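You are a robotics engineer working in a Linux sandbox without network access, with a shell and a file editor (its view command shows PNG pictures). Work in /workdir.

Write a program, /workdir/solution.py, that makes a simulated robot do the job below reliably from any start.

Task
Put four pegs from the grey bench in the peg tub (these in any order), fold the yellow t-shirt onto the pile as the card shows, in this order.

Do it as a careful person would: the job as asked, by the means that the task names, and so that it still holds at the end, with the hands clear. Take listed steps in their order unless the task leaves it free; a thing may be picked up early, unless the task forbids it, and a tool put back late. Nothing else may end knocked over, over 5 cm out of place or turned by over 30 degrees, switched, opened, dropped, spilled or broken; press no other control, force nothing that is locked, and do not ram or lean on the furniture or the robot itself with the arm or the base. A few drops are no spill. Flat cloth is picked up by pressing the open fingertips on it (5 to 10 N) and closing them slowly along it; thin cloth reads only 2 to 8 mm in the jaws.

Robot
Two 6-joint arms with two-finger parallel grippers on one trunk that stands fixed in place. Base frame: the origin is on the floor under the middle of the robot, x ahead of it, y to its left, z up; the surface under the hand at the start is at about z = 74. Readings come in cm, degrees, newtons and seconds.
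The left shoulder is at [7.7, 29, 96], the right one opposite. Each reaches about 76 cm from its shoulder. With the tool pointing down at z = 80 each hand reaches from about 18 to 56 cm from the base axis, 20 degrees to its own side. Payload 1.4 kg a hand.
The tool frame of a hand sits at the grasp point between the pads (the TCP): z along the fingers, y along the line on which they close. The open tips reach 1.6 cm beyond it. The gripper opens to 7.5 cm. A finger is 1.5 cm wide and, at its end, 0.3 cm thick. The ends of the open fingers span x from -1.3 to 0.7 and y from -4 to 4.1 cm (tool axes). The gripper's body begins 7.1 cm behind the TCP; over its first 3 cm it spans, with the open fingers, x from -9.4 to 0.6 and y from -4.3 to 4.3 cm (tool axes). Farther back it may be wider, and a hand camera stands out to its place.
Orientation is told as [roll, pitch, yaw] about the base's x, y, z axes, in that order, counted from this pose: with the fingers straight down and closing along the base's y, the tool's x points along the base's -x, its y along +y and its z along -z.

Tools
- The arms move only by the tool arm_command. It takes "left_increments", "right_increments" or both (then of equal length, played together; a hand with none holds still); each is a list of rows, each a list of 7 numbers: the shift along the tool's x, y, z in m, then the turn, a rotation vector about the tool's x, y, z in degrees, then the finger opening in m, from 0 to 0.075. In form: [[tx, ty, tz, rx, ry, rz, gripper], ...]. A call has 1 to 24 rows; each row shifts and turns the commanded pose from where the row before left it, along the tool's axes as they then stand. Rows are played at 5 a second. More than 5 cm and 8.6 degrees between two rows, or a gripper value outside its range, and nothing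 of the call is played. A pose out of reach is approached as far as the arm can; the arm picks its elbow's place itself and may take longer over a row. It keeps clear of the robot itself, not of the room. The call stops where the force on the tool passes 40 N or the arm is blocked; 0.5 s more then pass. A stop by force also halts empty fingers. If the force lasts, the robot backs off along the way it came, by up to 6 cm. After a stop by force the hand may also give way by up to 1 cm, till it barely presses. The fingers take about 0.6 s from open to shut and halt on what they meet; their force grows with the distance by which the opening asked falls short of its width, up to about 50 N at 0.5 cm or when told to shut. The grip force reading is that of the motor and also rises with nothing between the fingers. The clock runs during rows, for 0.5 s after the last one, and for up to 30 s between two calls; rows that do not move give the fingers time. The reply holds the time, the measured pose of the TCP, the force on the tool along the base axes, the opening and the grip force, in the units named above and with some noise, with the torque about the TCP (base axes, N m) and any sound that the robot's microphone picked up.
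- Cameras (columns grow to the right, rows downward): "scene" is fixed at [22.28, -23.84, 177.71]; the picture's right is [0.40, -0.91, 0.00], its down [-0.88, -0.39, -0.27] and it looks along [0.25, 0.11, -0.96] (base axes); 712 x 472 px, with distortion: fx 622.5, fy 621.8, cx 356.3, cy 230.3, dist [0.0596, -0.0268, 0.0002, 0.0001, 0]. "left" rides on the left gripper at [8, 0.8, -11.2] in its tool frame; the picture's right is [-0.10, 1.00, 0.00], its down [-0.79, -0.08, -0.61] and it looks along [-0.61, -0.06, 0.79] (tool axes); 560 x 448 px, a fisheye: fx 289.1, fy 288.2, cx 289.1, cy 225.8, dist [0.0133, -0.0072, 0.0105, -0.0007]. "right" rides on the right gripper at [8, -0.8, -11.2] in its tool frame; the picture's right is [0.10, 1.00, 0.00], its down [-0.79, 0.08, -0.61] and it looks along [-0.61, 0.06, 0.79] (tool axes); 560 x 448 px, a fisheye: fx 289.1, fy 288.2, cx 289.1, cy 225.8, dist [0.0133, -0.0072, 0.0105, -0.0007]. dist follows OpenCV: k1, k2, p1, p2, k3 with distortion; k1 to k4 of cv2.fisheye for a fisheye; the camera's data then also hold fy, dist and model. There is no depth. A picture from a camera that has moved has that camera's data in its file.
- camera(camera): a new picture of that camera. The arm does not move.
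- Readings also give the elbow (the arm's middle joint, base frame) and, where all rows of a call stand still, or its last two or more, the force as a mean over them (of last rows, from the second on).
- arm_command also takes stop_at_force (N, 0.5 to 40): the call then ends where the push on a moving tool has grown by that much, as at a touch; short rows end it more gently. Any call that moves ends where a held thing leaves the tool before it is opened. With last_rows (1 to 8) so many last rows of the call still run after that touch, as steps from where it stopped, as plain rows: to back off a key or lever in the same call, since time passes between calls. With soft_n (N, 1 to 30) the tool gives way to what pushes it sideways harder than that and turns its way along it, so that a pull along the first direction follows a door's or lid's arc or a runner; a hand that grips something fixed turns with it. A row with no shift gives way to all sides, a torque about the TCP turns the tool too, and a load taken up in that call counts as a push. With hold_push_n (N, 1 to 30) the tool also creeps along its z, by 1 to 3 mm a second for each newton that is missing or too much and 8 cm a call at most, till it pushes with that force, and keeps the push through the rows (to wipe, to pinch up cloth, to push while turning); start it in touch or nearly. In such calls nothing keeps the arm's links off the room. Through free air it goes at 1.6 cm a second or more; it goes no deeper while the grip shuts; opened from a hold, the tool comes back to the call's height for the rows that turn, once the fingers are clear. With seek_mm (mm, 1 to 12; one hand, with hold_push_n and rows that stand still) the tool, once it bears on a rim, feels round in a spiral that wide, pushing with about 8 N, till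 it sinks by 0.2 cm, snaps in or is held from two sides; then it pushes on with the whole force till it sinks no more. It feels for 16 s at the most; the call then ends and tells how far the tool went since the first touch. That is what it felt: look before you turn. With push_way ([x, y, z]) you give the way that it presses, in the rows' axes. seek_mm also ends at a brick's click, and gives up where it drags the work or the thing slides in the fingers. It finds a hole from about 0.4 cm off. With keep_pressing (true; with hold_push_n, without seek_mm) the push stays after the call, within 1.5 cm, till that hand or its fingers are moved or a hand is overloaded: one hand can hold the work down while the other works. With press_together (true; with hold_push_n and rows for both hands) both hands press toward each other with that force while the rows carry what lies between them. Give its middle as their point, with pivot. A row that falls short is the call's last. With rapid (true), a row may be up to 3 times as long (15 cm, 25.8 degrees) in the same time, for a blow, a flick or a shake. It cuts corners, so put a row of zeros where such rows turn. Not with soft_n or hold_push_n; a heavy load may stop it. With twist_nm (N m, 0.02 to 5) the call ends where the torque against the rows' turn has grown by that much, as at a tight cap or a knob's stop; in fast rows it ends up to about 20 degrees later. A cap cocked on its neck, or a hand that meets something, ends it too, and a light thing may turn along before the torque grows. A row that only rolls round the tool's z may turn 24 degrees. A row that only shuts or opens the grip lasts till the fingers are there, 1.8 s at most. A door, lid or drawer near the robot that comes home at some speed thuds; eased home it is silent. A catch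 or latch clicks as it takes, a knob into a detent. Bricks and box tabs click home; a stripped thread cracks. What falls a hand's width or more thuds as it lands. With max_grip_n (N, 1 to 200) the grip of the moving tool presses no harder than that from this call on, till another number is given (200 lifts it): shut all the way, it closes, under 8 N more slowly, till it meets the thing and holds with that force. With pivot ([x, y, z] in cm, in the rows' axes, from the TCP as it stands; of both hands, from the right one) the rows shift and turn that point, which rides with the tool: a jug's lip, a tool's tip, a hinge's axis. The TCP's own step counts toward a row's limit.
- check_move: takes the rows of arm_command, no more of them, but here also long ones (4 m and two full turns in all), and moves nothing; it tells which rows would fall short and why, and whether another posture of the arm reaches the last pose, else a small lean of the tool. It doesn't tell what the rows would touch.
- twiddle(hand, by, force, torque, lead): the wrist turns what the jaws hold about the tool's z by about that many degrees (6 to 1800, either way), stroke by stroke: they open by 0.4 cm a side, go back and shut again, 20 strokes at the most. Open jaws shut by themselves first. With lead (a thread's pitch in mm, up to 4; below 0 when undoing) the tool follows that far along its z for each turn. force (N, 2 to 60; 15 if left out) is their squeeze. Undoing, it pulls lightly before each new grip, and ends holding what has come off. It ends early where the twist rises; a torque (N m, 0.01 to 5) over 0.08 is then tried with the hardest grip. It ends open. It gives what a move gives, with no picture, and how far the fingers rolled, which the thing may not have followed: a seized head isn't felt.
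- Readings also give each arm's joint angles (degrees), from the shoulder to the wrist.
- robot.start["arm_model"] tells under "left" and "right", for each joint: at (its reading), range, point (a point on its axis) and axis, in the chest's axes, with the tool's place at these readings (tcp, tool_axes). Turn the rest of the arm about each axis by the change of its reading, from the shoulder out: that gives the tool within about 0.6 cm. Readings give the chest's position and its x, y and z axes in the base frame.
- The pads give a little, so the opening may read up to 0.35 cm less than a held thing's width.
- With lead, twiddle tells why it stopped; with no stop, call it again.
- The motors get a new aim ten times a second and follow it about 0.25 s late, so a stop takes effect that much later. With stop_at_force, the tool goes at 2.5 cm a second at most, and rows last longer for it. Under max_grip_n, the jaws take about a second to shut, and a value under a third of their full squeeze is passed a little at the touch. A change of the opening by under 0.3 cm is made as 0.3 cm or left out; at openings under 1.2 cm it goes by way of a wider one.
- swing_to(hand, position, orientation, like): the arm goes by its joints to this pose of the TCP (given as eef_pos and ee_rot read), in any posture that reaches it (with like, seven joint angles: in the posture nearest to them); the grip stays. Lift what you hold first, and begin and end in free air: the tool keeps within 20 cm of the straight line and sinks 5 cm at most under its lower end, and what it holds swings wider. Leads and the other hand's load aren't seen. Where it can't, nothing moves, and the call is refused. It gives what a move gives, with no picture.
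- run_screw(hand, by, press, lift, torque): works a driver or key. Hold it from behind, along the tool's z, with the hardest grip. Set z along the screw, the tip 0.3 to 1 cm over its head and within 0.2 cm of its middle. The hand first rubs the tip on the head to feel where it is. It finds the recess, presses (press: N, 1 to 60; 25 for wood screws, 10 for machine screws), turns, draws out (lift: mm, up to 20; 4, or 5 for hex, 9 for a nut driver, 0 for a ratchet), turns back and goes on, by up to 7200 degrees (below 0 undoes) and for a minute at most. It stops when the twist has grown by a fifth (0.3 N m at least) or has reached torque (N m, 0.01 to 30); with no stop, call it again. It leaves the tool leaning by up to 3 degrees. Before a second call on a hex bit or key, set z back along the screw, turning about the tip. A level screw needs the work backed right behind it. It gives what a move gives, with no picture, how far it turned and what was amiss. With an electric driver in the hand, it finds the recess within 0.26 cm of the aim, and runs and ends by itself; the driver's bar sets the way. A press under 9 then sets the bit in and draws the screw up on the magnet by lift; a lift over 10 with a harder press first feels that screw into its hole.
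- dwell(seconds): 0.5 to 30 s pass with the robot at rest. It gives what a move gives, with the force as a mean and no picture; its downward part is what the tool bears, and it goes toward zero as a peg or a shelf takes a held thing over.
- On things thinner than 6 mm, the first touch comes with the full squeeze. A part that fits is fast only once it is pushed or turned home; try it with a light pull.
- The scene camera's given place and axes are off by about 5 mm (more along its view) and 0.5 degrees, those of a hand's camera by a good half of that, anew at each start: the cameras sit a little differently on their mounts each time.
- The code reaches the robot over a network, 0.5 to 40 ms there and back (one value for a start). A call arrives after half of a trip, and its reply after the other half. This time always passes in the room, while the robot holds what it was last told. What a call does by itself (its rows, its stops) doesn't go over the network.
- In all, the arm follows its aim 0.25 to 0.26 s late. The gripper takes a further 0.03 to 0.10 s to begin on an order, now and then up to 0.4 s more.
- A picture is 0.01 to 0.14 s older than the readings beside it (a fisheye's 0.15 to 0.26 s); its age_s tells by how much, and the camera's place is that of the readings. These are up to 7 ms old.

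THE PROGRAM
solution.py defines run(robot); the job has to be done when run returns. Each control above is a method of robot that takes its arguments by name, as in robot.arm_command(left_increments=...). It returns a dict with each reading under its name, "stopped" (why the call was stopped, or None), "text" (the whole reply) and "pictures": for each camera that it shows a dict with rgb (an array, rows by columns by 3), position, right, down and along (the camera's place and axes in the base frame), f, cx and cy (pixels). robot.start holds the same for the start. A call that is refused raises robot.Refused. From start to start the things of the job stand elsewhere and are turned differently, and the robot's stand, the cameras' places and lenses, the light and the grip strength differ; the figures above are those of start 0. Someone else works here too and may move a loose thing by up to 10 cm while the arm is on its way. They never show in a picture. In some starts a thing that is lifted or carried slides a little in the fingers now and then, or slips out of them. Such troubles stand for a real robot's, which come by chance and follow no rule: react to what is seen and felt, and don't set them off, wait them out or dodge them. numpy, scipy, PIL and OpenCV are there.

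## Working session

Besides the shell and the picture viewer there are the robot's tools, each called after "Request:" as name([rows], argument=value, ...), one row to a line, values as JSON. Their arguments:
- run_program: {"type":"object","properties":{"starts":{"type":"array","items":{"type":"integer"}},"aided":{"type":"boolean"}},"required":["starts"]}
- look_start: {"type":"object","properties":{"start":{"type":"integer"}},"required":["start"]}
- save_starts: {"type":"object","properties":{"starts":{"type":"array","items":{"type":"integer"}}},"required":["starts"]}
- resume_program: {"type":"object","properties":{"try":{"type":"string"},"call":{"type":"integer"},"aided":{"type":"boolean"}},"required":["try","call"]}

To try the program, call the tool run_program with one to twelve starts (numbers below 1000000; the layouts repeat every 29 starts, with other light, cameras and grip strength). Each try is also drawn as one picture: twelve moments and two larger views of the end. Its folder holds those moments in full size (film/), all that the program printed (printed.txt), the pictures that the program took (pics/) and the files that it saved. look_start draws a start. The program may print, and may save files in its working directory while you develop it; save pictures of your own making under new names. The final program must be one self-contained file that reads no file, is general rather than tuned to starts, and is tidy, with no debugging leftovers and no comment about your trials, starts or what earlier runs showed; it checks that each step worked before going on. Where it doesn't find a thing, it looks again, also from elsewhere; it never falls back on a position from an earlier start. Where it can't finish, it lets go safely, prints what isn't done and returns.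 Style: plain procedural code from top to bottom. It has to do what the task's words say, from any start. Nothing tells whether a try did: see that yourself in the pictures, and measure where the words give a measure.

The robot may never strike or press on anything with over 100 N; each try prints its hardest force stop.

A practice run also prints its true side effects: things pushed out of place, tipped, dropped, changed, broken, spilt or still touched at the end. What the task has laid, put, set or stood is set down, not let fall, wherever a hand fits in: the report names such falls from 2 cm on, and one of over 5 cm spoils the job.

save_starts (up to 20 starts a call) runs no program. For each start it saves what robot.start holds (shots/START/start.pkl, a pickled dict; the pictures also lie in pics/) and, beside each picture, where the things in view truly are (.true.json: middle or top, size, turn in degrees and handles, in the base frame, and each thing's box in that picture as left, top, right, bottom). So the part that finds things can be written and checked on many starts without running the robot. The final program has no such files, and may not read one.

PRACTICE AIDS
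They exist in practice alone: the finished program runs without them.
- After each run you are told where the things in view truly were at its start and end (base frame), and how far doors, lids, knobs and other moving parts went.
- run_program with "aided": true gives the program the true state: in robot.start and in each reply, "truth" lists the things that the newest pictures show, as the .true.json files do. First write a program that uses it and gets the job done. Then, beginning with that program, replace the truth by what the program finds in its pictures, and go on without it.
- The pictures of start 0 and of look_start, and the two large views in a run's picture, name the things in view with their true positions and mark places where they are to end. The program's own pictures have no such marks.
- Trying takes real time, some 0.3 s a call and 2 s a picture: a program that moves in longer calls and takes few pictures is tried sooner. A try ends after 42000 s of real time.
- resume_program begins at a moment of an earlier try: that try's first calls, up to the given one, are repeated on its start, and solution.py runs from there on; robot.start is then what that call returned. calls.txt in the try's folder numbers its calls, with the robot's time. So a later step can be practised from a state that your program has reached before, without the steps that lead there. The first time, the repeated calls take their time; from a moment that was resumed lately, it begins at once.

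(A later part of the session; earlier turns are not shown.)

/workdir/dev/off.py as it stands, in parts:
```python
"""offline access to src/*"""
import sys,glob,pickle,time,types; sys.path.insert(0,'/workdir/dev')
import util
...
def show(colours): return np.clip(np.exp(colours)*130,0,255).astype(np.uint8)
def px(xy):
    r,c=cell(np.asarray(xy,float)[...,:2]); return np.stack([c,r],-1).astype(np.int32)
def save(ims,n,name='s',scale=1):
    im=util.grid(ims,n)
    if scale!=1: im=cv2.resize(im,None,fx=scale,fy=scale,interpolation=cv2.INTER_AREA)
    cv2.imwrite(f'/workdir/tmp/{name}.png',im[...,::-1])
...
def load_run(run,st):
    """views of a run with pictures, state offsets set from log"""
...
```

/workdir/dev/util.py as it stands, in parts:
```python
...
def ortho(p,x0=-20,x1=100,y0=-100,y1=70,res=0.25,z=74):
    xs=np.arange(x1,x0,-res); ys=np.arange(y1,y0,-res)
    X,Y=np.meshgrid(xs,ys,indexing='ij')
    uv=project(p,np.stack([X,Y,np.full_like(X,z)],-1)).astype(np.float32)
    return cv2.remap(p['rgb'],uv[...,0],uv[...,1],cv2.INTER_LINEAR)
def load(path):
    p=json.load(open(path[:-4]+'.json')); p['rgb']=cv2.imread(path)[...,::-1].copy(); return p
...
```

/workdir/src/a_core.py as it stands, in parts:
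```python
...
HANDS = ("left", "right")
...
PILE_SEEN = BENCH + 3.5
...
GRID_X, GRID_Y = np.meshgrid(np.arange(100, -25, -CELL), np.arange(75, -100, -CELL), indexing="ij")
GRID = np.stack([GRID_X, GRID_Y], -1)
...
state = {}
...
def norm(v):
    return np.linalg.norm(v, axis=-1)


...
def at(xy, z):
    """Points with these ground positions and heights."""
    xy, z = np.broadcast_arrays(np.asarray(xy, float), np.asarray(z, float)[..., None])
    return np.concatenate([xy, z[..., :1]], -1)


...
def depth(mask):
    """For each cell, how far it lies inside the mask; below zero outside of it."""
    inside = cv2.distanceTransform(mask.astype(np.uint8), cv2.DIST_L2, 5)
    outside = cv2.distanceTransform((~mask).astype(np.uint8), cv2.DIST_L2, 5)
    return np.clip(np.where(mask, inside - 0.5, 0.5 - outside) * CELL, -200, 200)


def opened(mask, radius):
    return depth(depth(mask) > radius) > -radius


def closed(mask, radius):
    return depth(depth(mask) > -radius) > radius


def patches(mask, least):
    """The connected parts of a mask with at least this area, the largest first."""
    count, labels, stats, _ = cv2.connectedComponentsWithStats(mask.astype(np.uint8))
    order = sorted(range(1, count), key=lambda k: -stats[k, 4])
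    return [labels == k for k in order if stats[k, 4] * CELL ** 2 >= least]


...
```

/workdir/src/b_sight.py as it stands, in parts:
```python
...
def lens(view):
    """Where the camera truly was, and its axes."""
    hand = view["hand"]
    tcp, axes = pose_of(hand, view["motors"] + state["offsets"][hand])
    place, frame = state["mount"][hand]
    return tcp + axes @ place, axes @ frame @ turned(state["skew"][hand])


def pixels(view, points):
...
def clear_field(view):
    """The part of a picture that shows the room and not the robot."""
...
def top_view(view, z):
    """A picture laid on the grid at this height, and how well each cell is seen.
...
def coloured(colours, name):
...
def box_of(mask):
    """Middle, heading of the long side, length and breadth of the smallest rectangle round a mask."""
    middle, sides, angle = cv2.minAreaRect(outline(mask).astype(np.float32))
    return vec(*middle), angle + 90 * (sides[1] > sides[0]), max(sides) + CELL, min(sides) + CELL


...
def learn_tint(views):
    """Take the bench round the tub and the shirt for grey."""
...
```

View /workdir/tmp/s1.png

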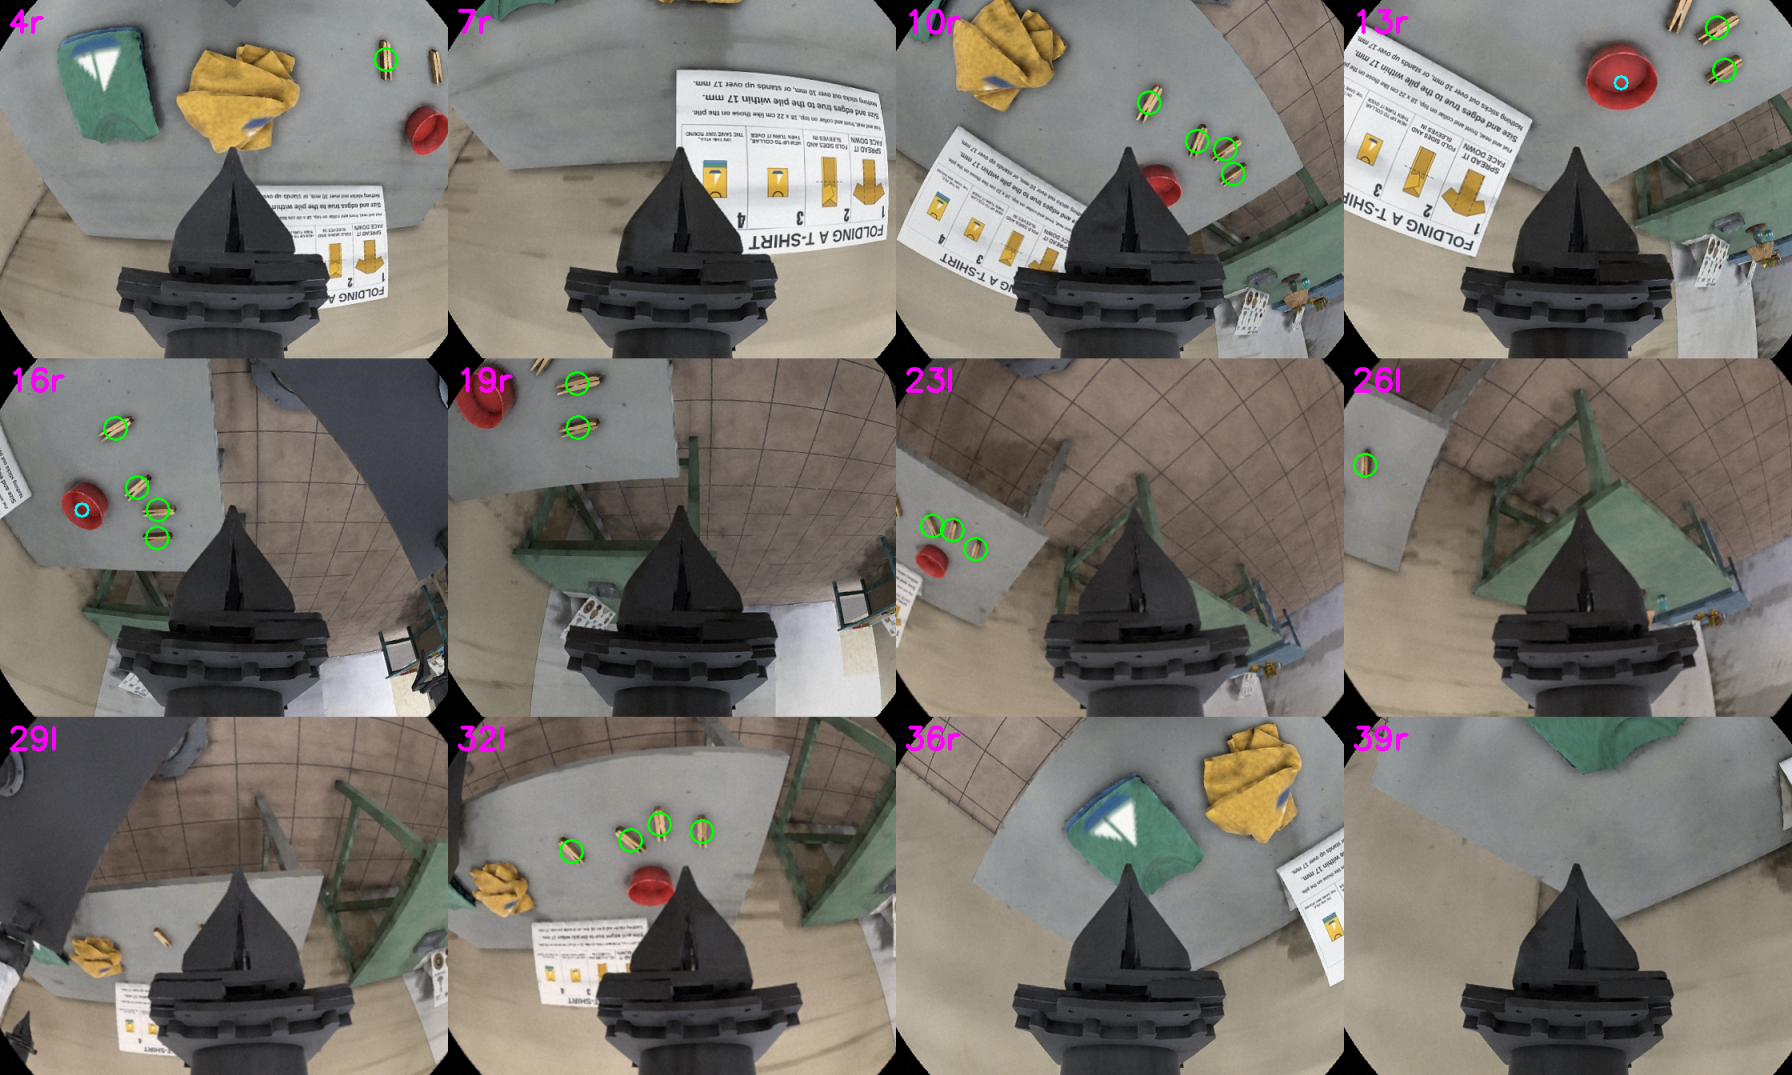

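View /workdir/tmp/s2.png

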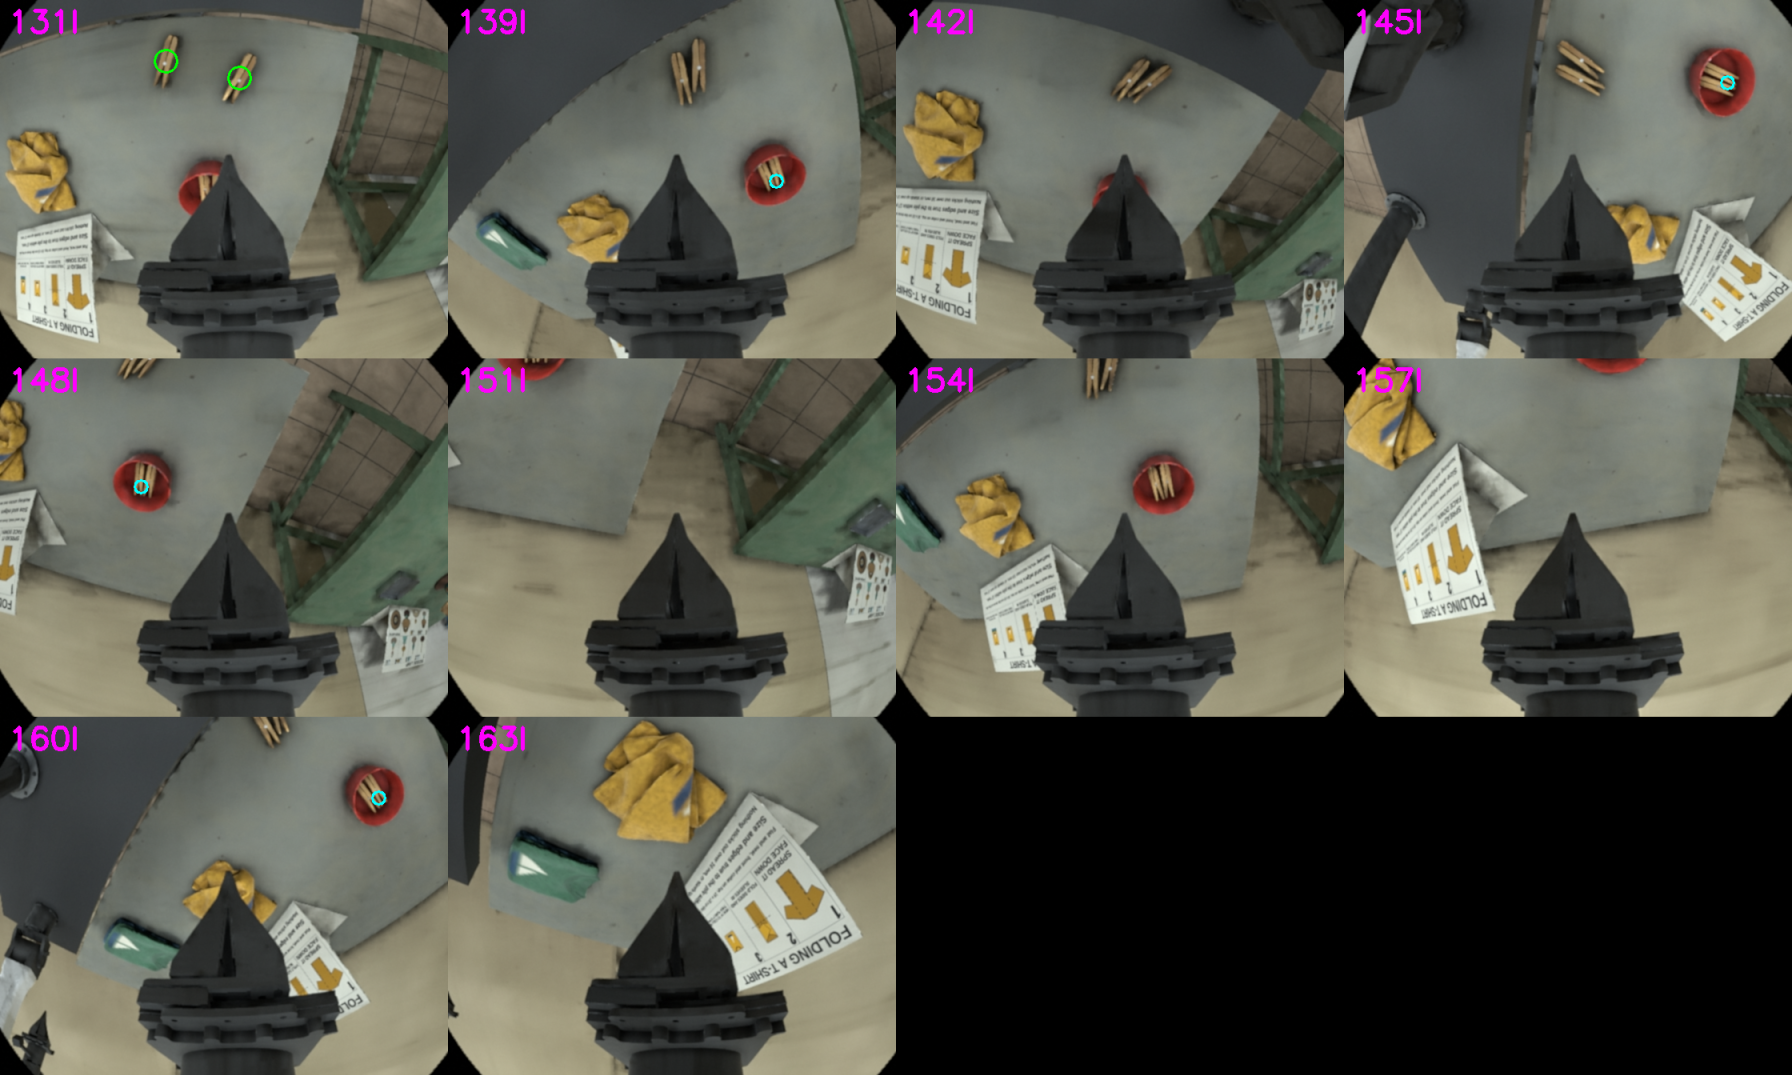

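View /workdir/tmp/s3.png

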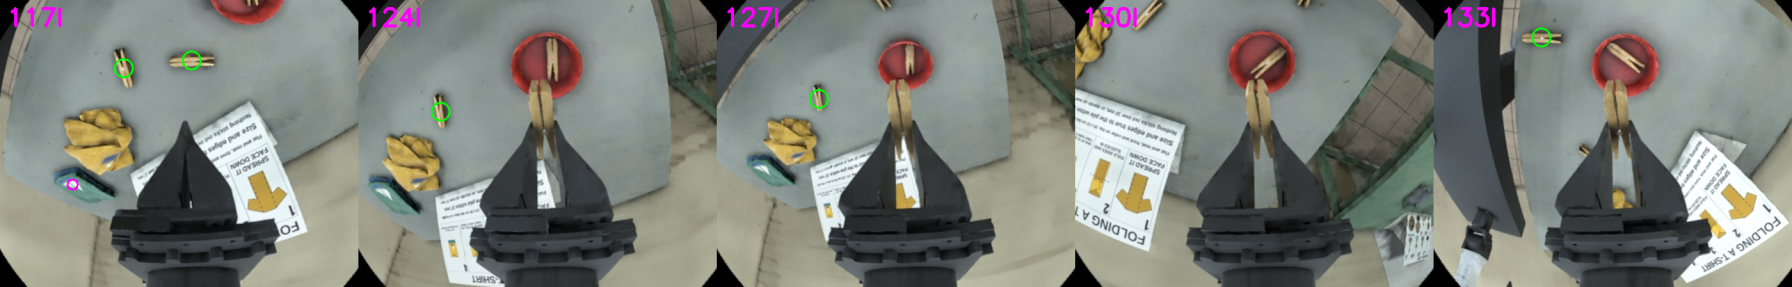

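```bash
cd /workdir && cat > dev/u5.py <<'E'
import sys; sys.path.insert(0,'/workdir/dev')
from off import *
V=load_run('027',91); ims=[]
for h in HANDS: state['tint'][h][:]=0
learn_tint(V[:6]); print(state['tint'])
for v in (V[0],V[10]):
    colours, quality = top_view(v, PILE_SEEN)
    for patch in patches(coloured(colours, "green") & (quality > 0), 120):
        top = opened(ndimage.binary_fill_holes(closed(patch, 2.5)), 1)
        sail = (depth(top) > 0.5) & (colours[..., 0] > 0.1) & (abs(colours[..., 0] - colours[..., 2]) < 0.2)
        print(top.sum()/16, sail.sum()/16, box_of(top))
    im=show(colours)*(quality>0)[...,None]; ims.append(im[200:,400:].astype(np.uint8))
save(ims,2,scale=2)
E
python3 dev/u5.py
```

```text
{'left': array([0., 0., 0.]), 'right': array([-0.0164609 ,  0.        ,  0.00116324])}
274.4375 1.6875 (array([  8.83559227, -68.28612518]), 136.0809211730957, 21.152626037597656, 17.977882385253906)
229.75 1.9375 (array([  8.68750477, -67.56250763]), 135.0, 21.46320343017578, 18.104446411132812)
```

View /workdir/tmp/s.png

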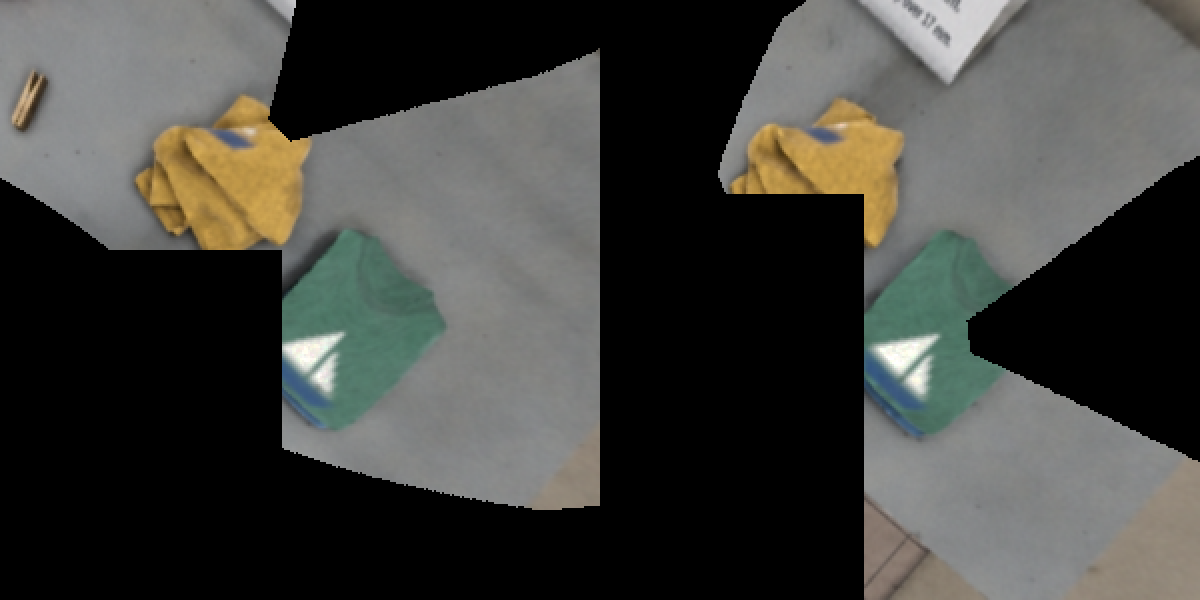

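```bash
cd /workdir && cat > dev/u6.py <<'E'
import sys; sys.path.insert(0,'/workdir/dev')
from off import *
ims=[]
for st in (91,94,97):
  V=load_run('027',st)
  for z in (92,):
    acc=np.zeros(GRID_X.shape+(3,)); w=np.zeros(GRID_X.shape)
    for v in V[:45]:
        if lens(v)[0][2]<104: continue
        where=pixels(v,at(GRID,z)).astype(np.float32); c=cv2.remap(v['rgb'],where,None,cv2.INTER_LINEAR); s=cv2.remap(clear_field(v),where,None,cv2.INTER_NEAREST)>0
        q=s/norm(at(GRID,z)-lens(v)[0])**4; acc+=c*q[...,None]; w+=q
    im=(acc/(w[...,None]+1e-20)).clip(0,255).astype(np.uint8); im=cv2.convertScaleAbs(im,alpha=1.6)
    cv2.polylines(im,[px([[-25,52],[16.5,52],[16.5,-52],[-25,-52]])],False,(255,0,0),1)
    for y in range(-60,61,10): cv2.circle(im,tuple(px([10,y]).tolist()),2,(0,255,0),-1)
    ims.append(im[230:,:620])
save(ims,1,scale=1.6)
E
python3 dev/u6.py
```

```text
(no output)
```

View /workdir/tmp/s.png

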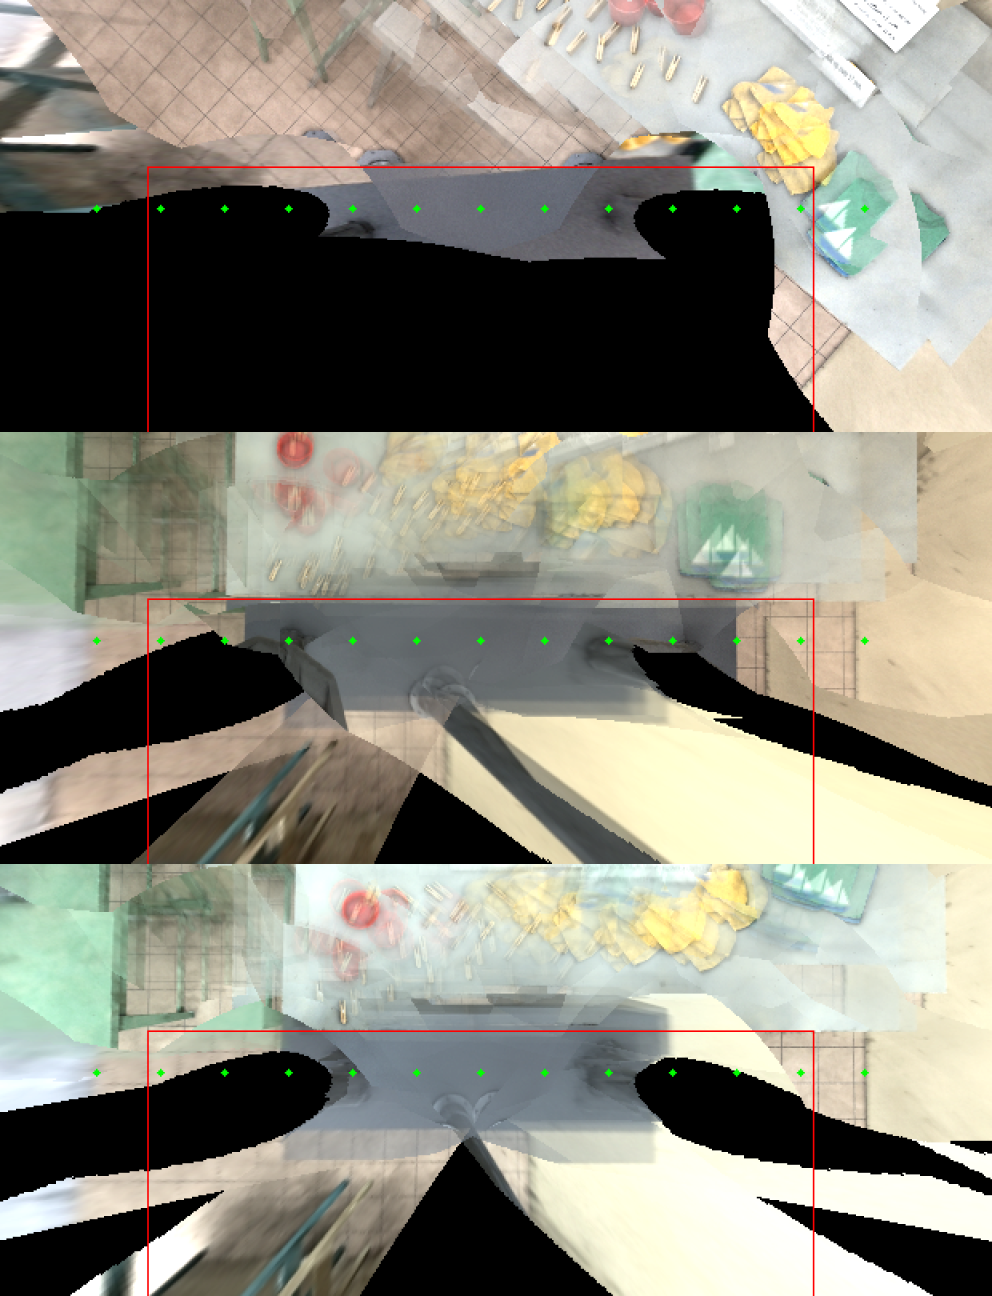

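```bash
cd /workdir && cat > dev/u7.py <<'E'
import sys; sys.path.insert(0,'/workdir/dev')
from off import *
ims=[]
for st in (0,3,4,7,10,16):
  p=pickle.load(open(f'/workdir/shots/{st}/start.pkl','rb'))['pictures']['scene']
  im=util.ortho(p,-25,40,-70,70,0.25,92); im=cv2.convertScaleAbs(im,alpha=1.4)
  P=lambda x,y:(int((70-y)*4),int((40-x)*4))
  cv2.polylines(im,[np.array([P(-25,41),P(16.5,41),P(16.5,-41),P(-25,-41)])],False,(255,0,0),1)
  ims.append(im)
save(ims,2,scale=1.3)
E
python3 dev/u7.py
```

```text
(no output)
```

View /workdir/tmp/s.png

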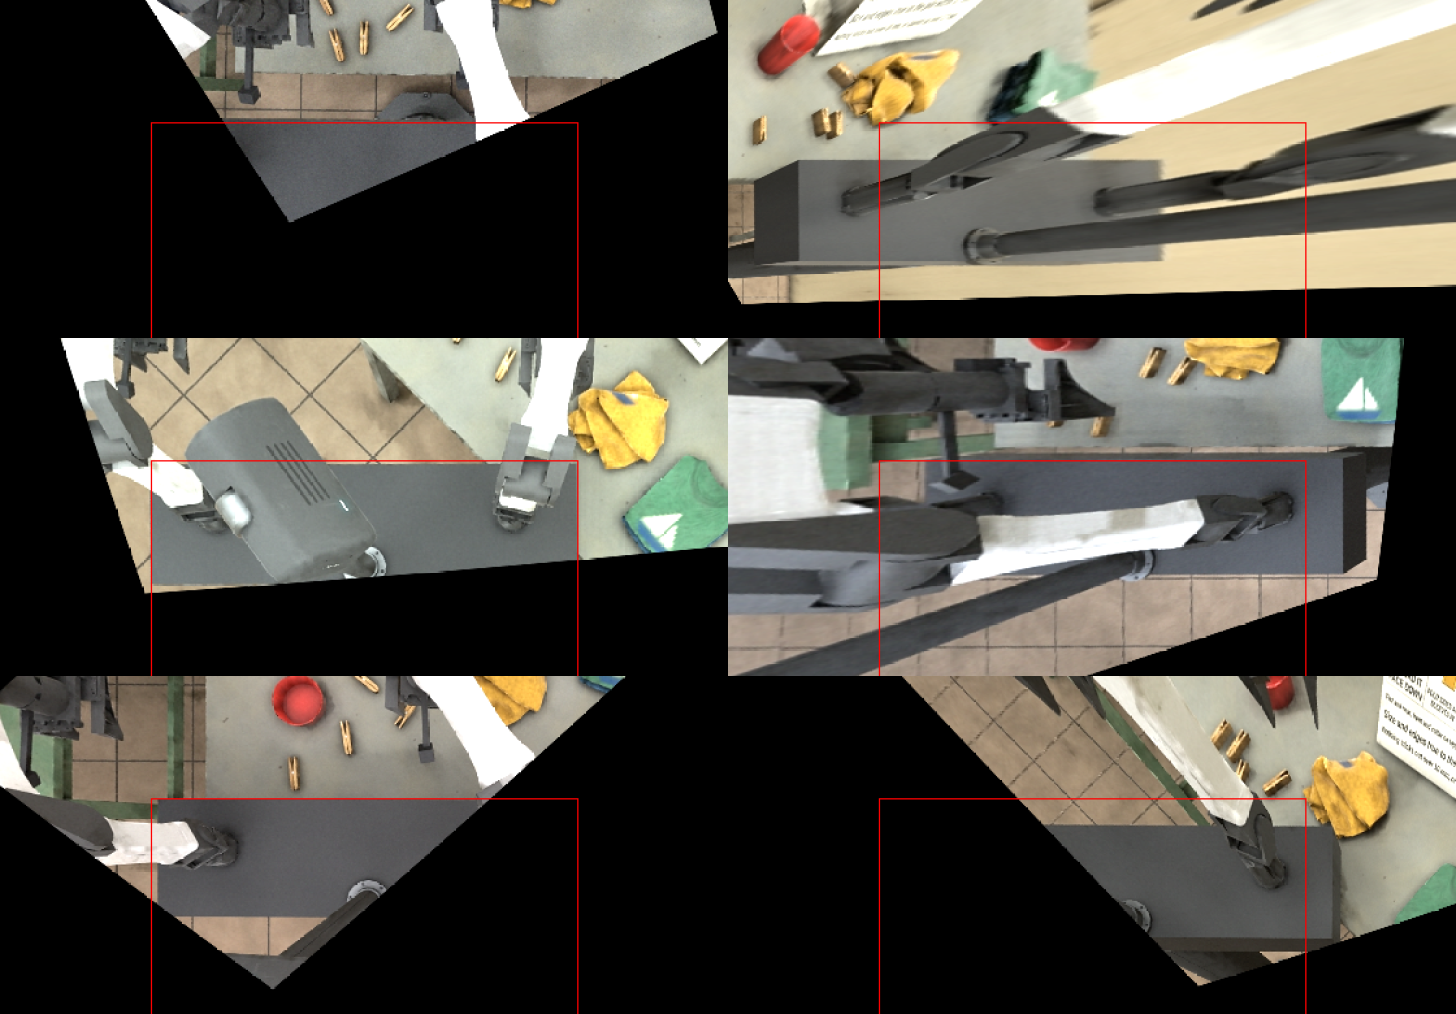

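```bash
cd /workdir && cat > dev/u7.py <<'E'
import sys; sys.path.insert(0,'/workdir/dev')
from off import *
ims=[]; Z=float(sys.argv[1])
for st in (0,3,4,7,10,16):
  p=pickle.load(open(f'/workdir/shots/{st}/start.pkl','rb'))['pictures']['scene']; print(st,p['position'])
  im=util.ortho(p,-25,40,-70,70,0.25,Z); im=cv2.convertScaleAbs(im,alpha=1.4)
  P=lambda x,y:(int((70-y)*4),int((40-x)*4))
  cv2.polylines(im,[np.array([P(-25,42),P(16.5,42),P(16.5,-42),P(-25,-42)])],False,(255,0,0),1)
  for y in (30,-30): cv2.circle(im,P(6,y),4,(0,255,0),1)
  ims.append(im)
save(ims,2,scale=1.3)
E
python3 dev/u7.py 87
```

```text
0 [ 22.28 -23.84 177.71]
3 [-15.92 110.14 118.83]
4 [-14.03 -20.6  213.21]
7 [  31.99 -106.82  162.07]
10 [ 11.73 -16.89 179.56]
16 [-37.6  -62.78 145.98]
```

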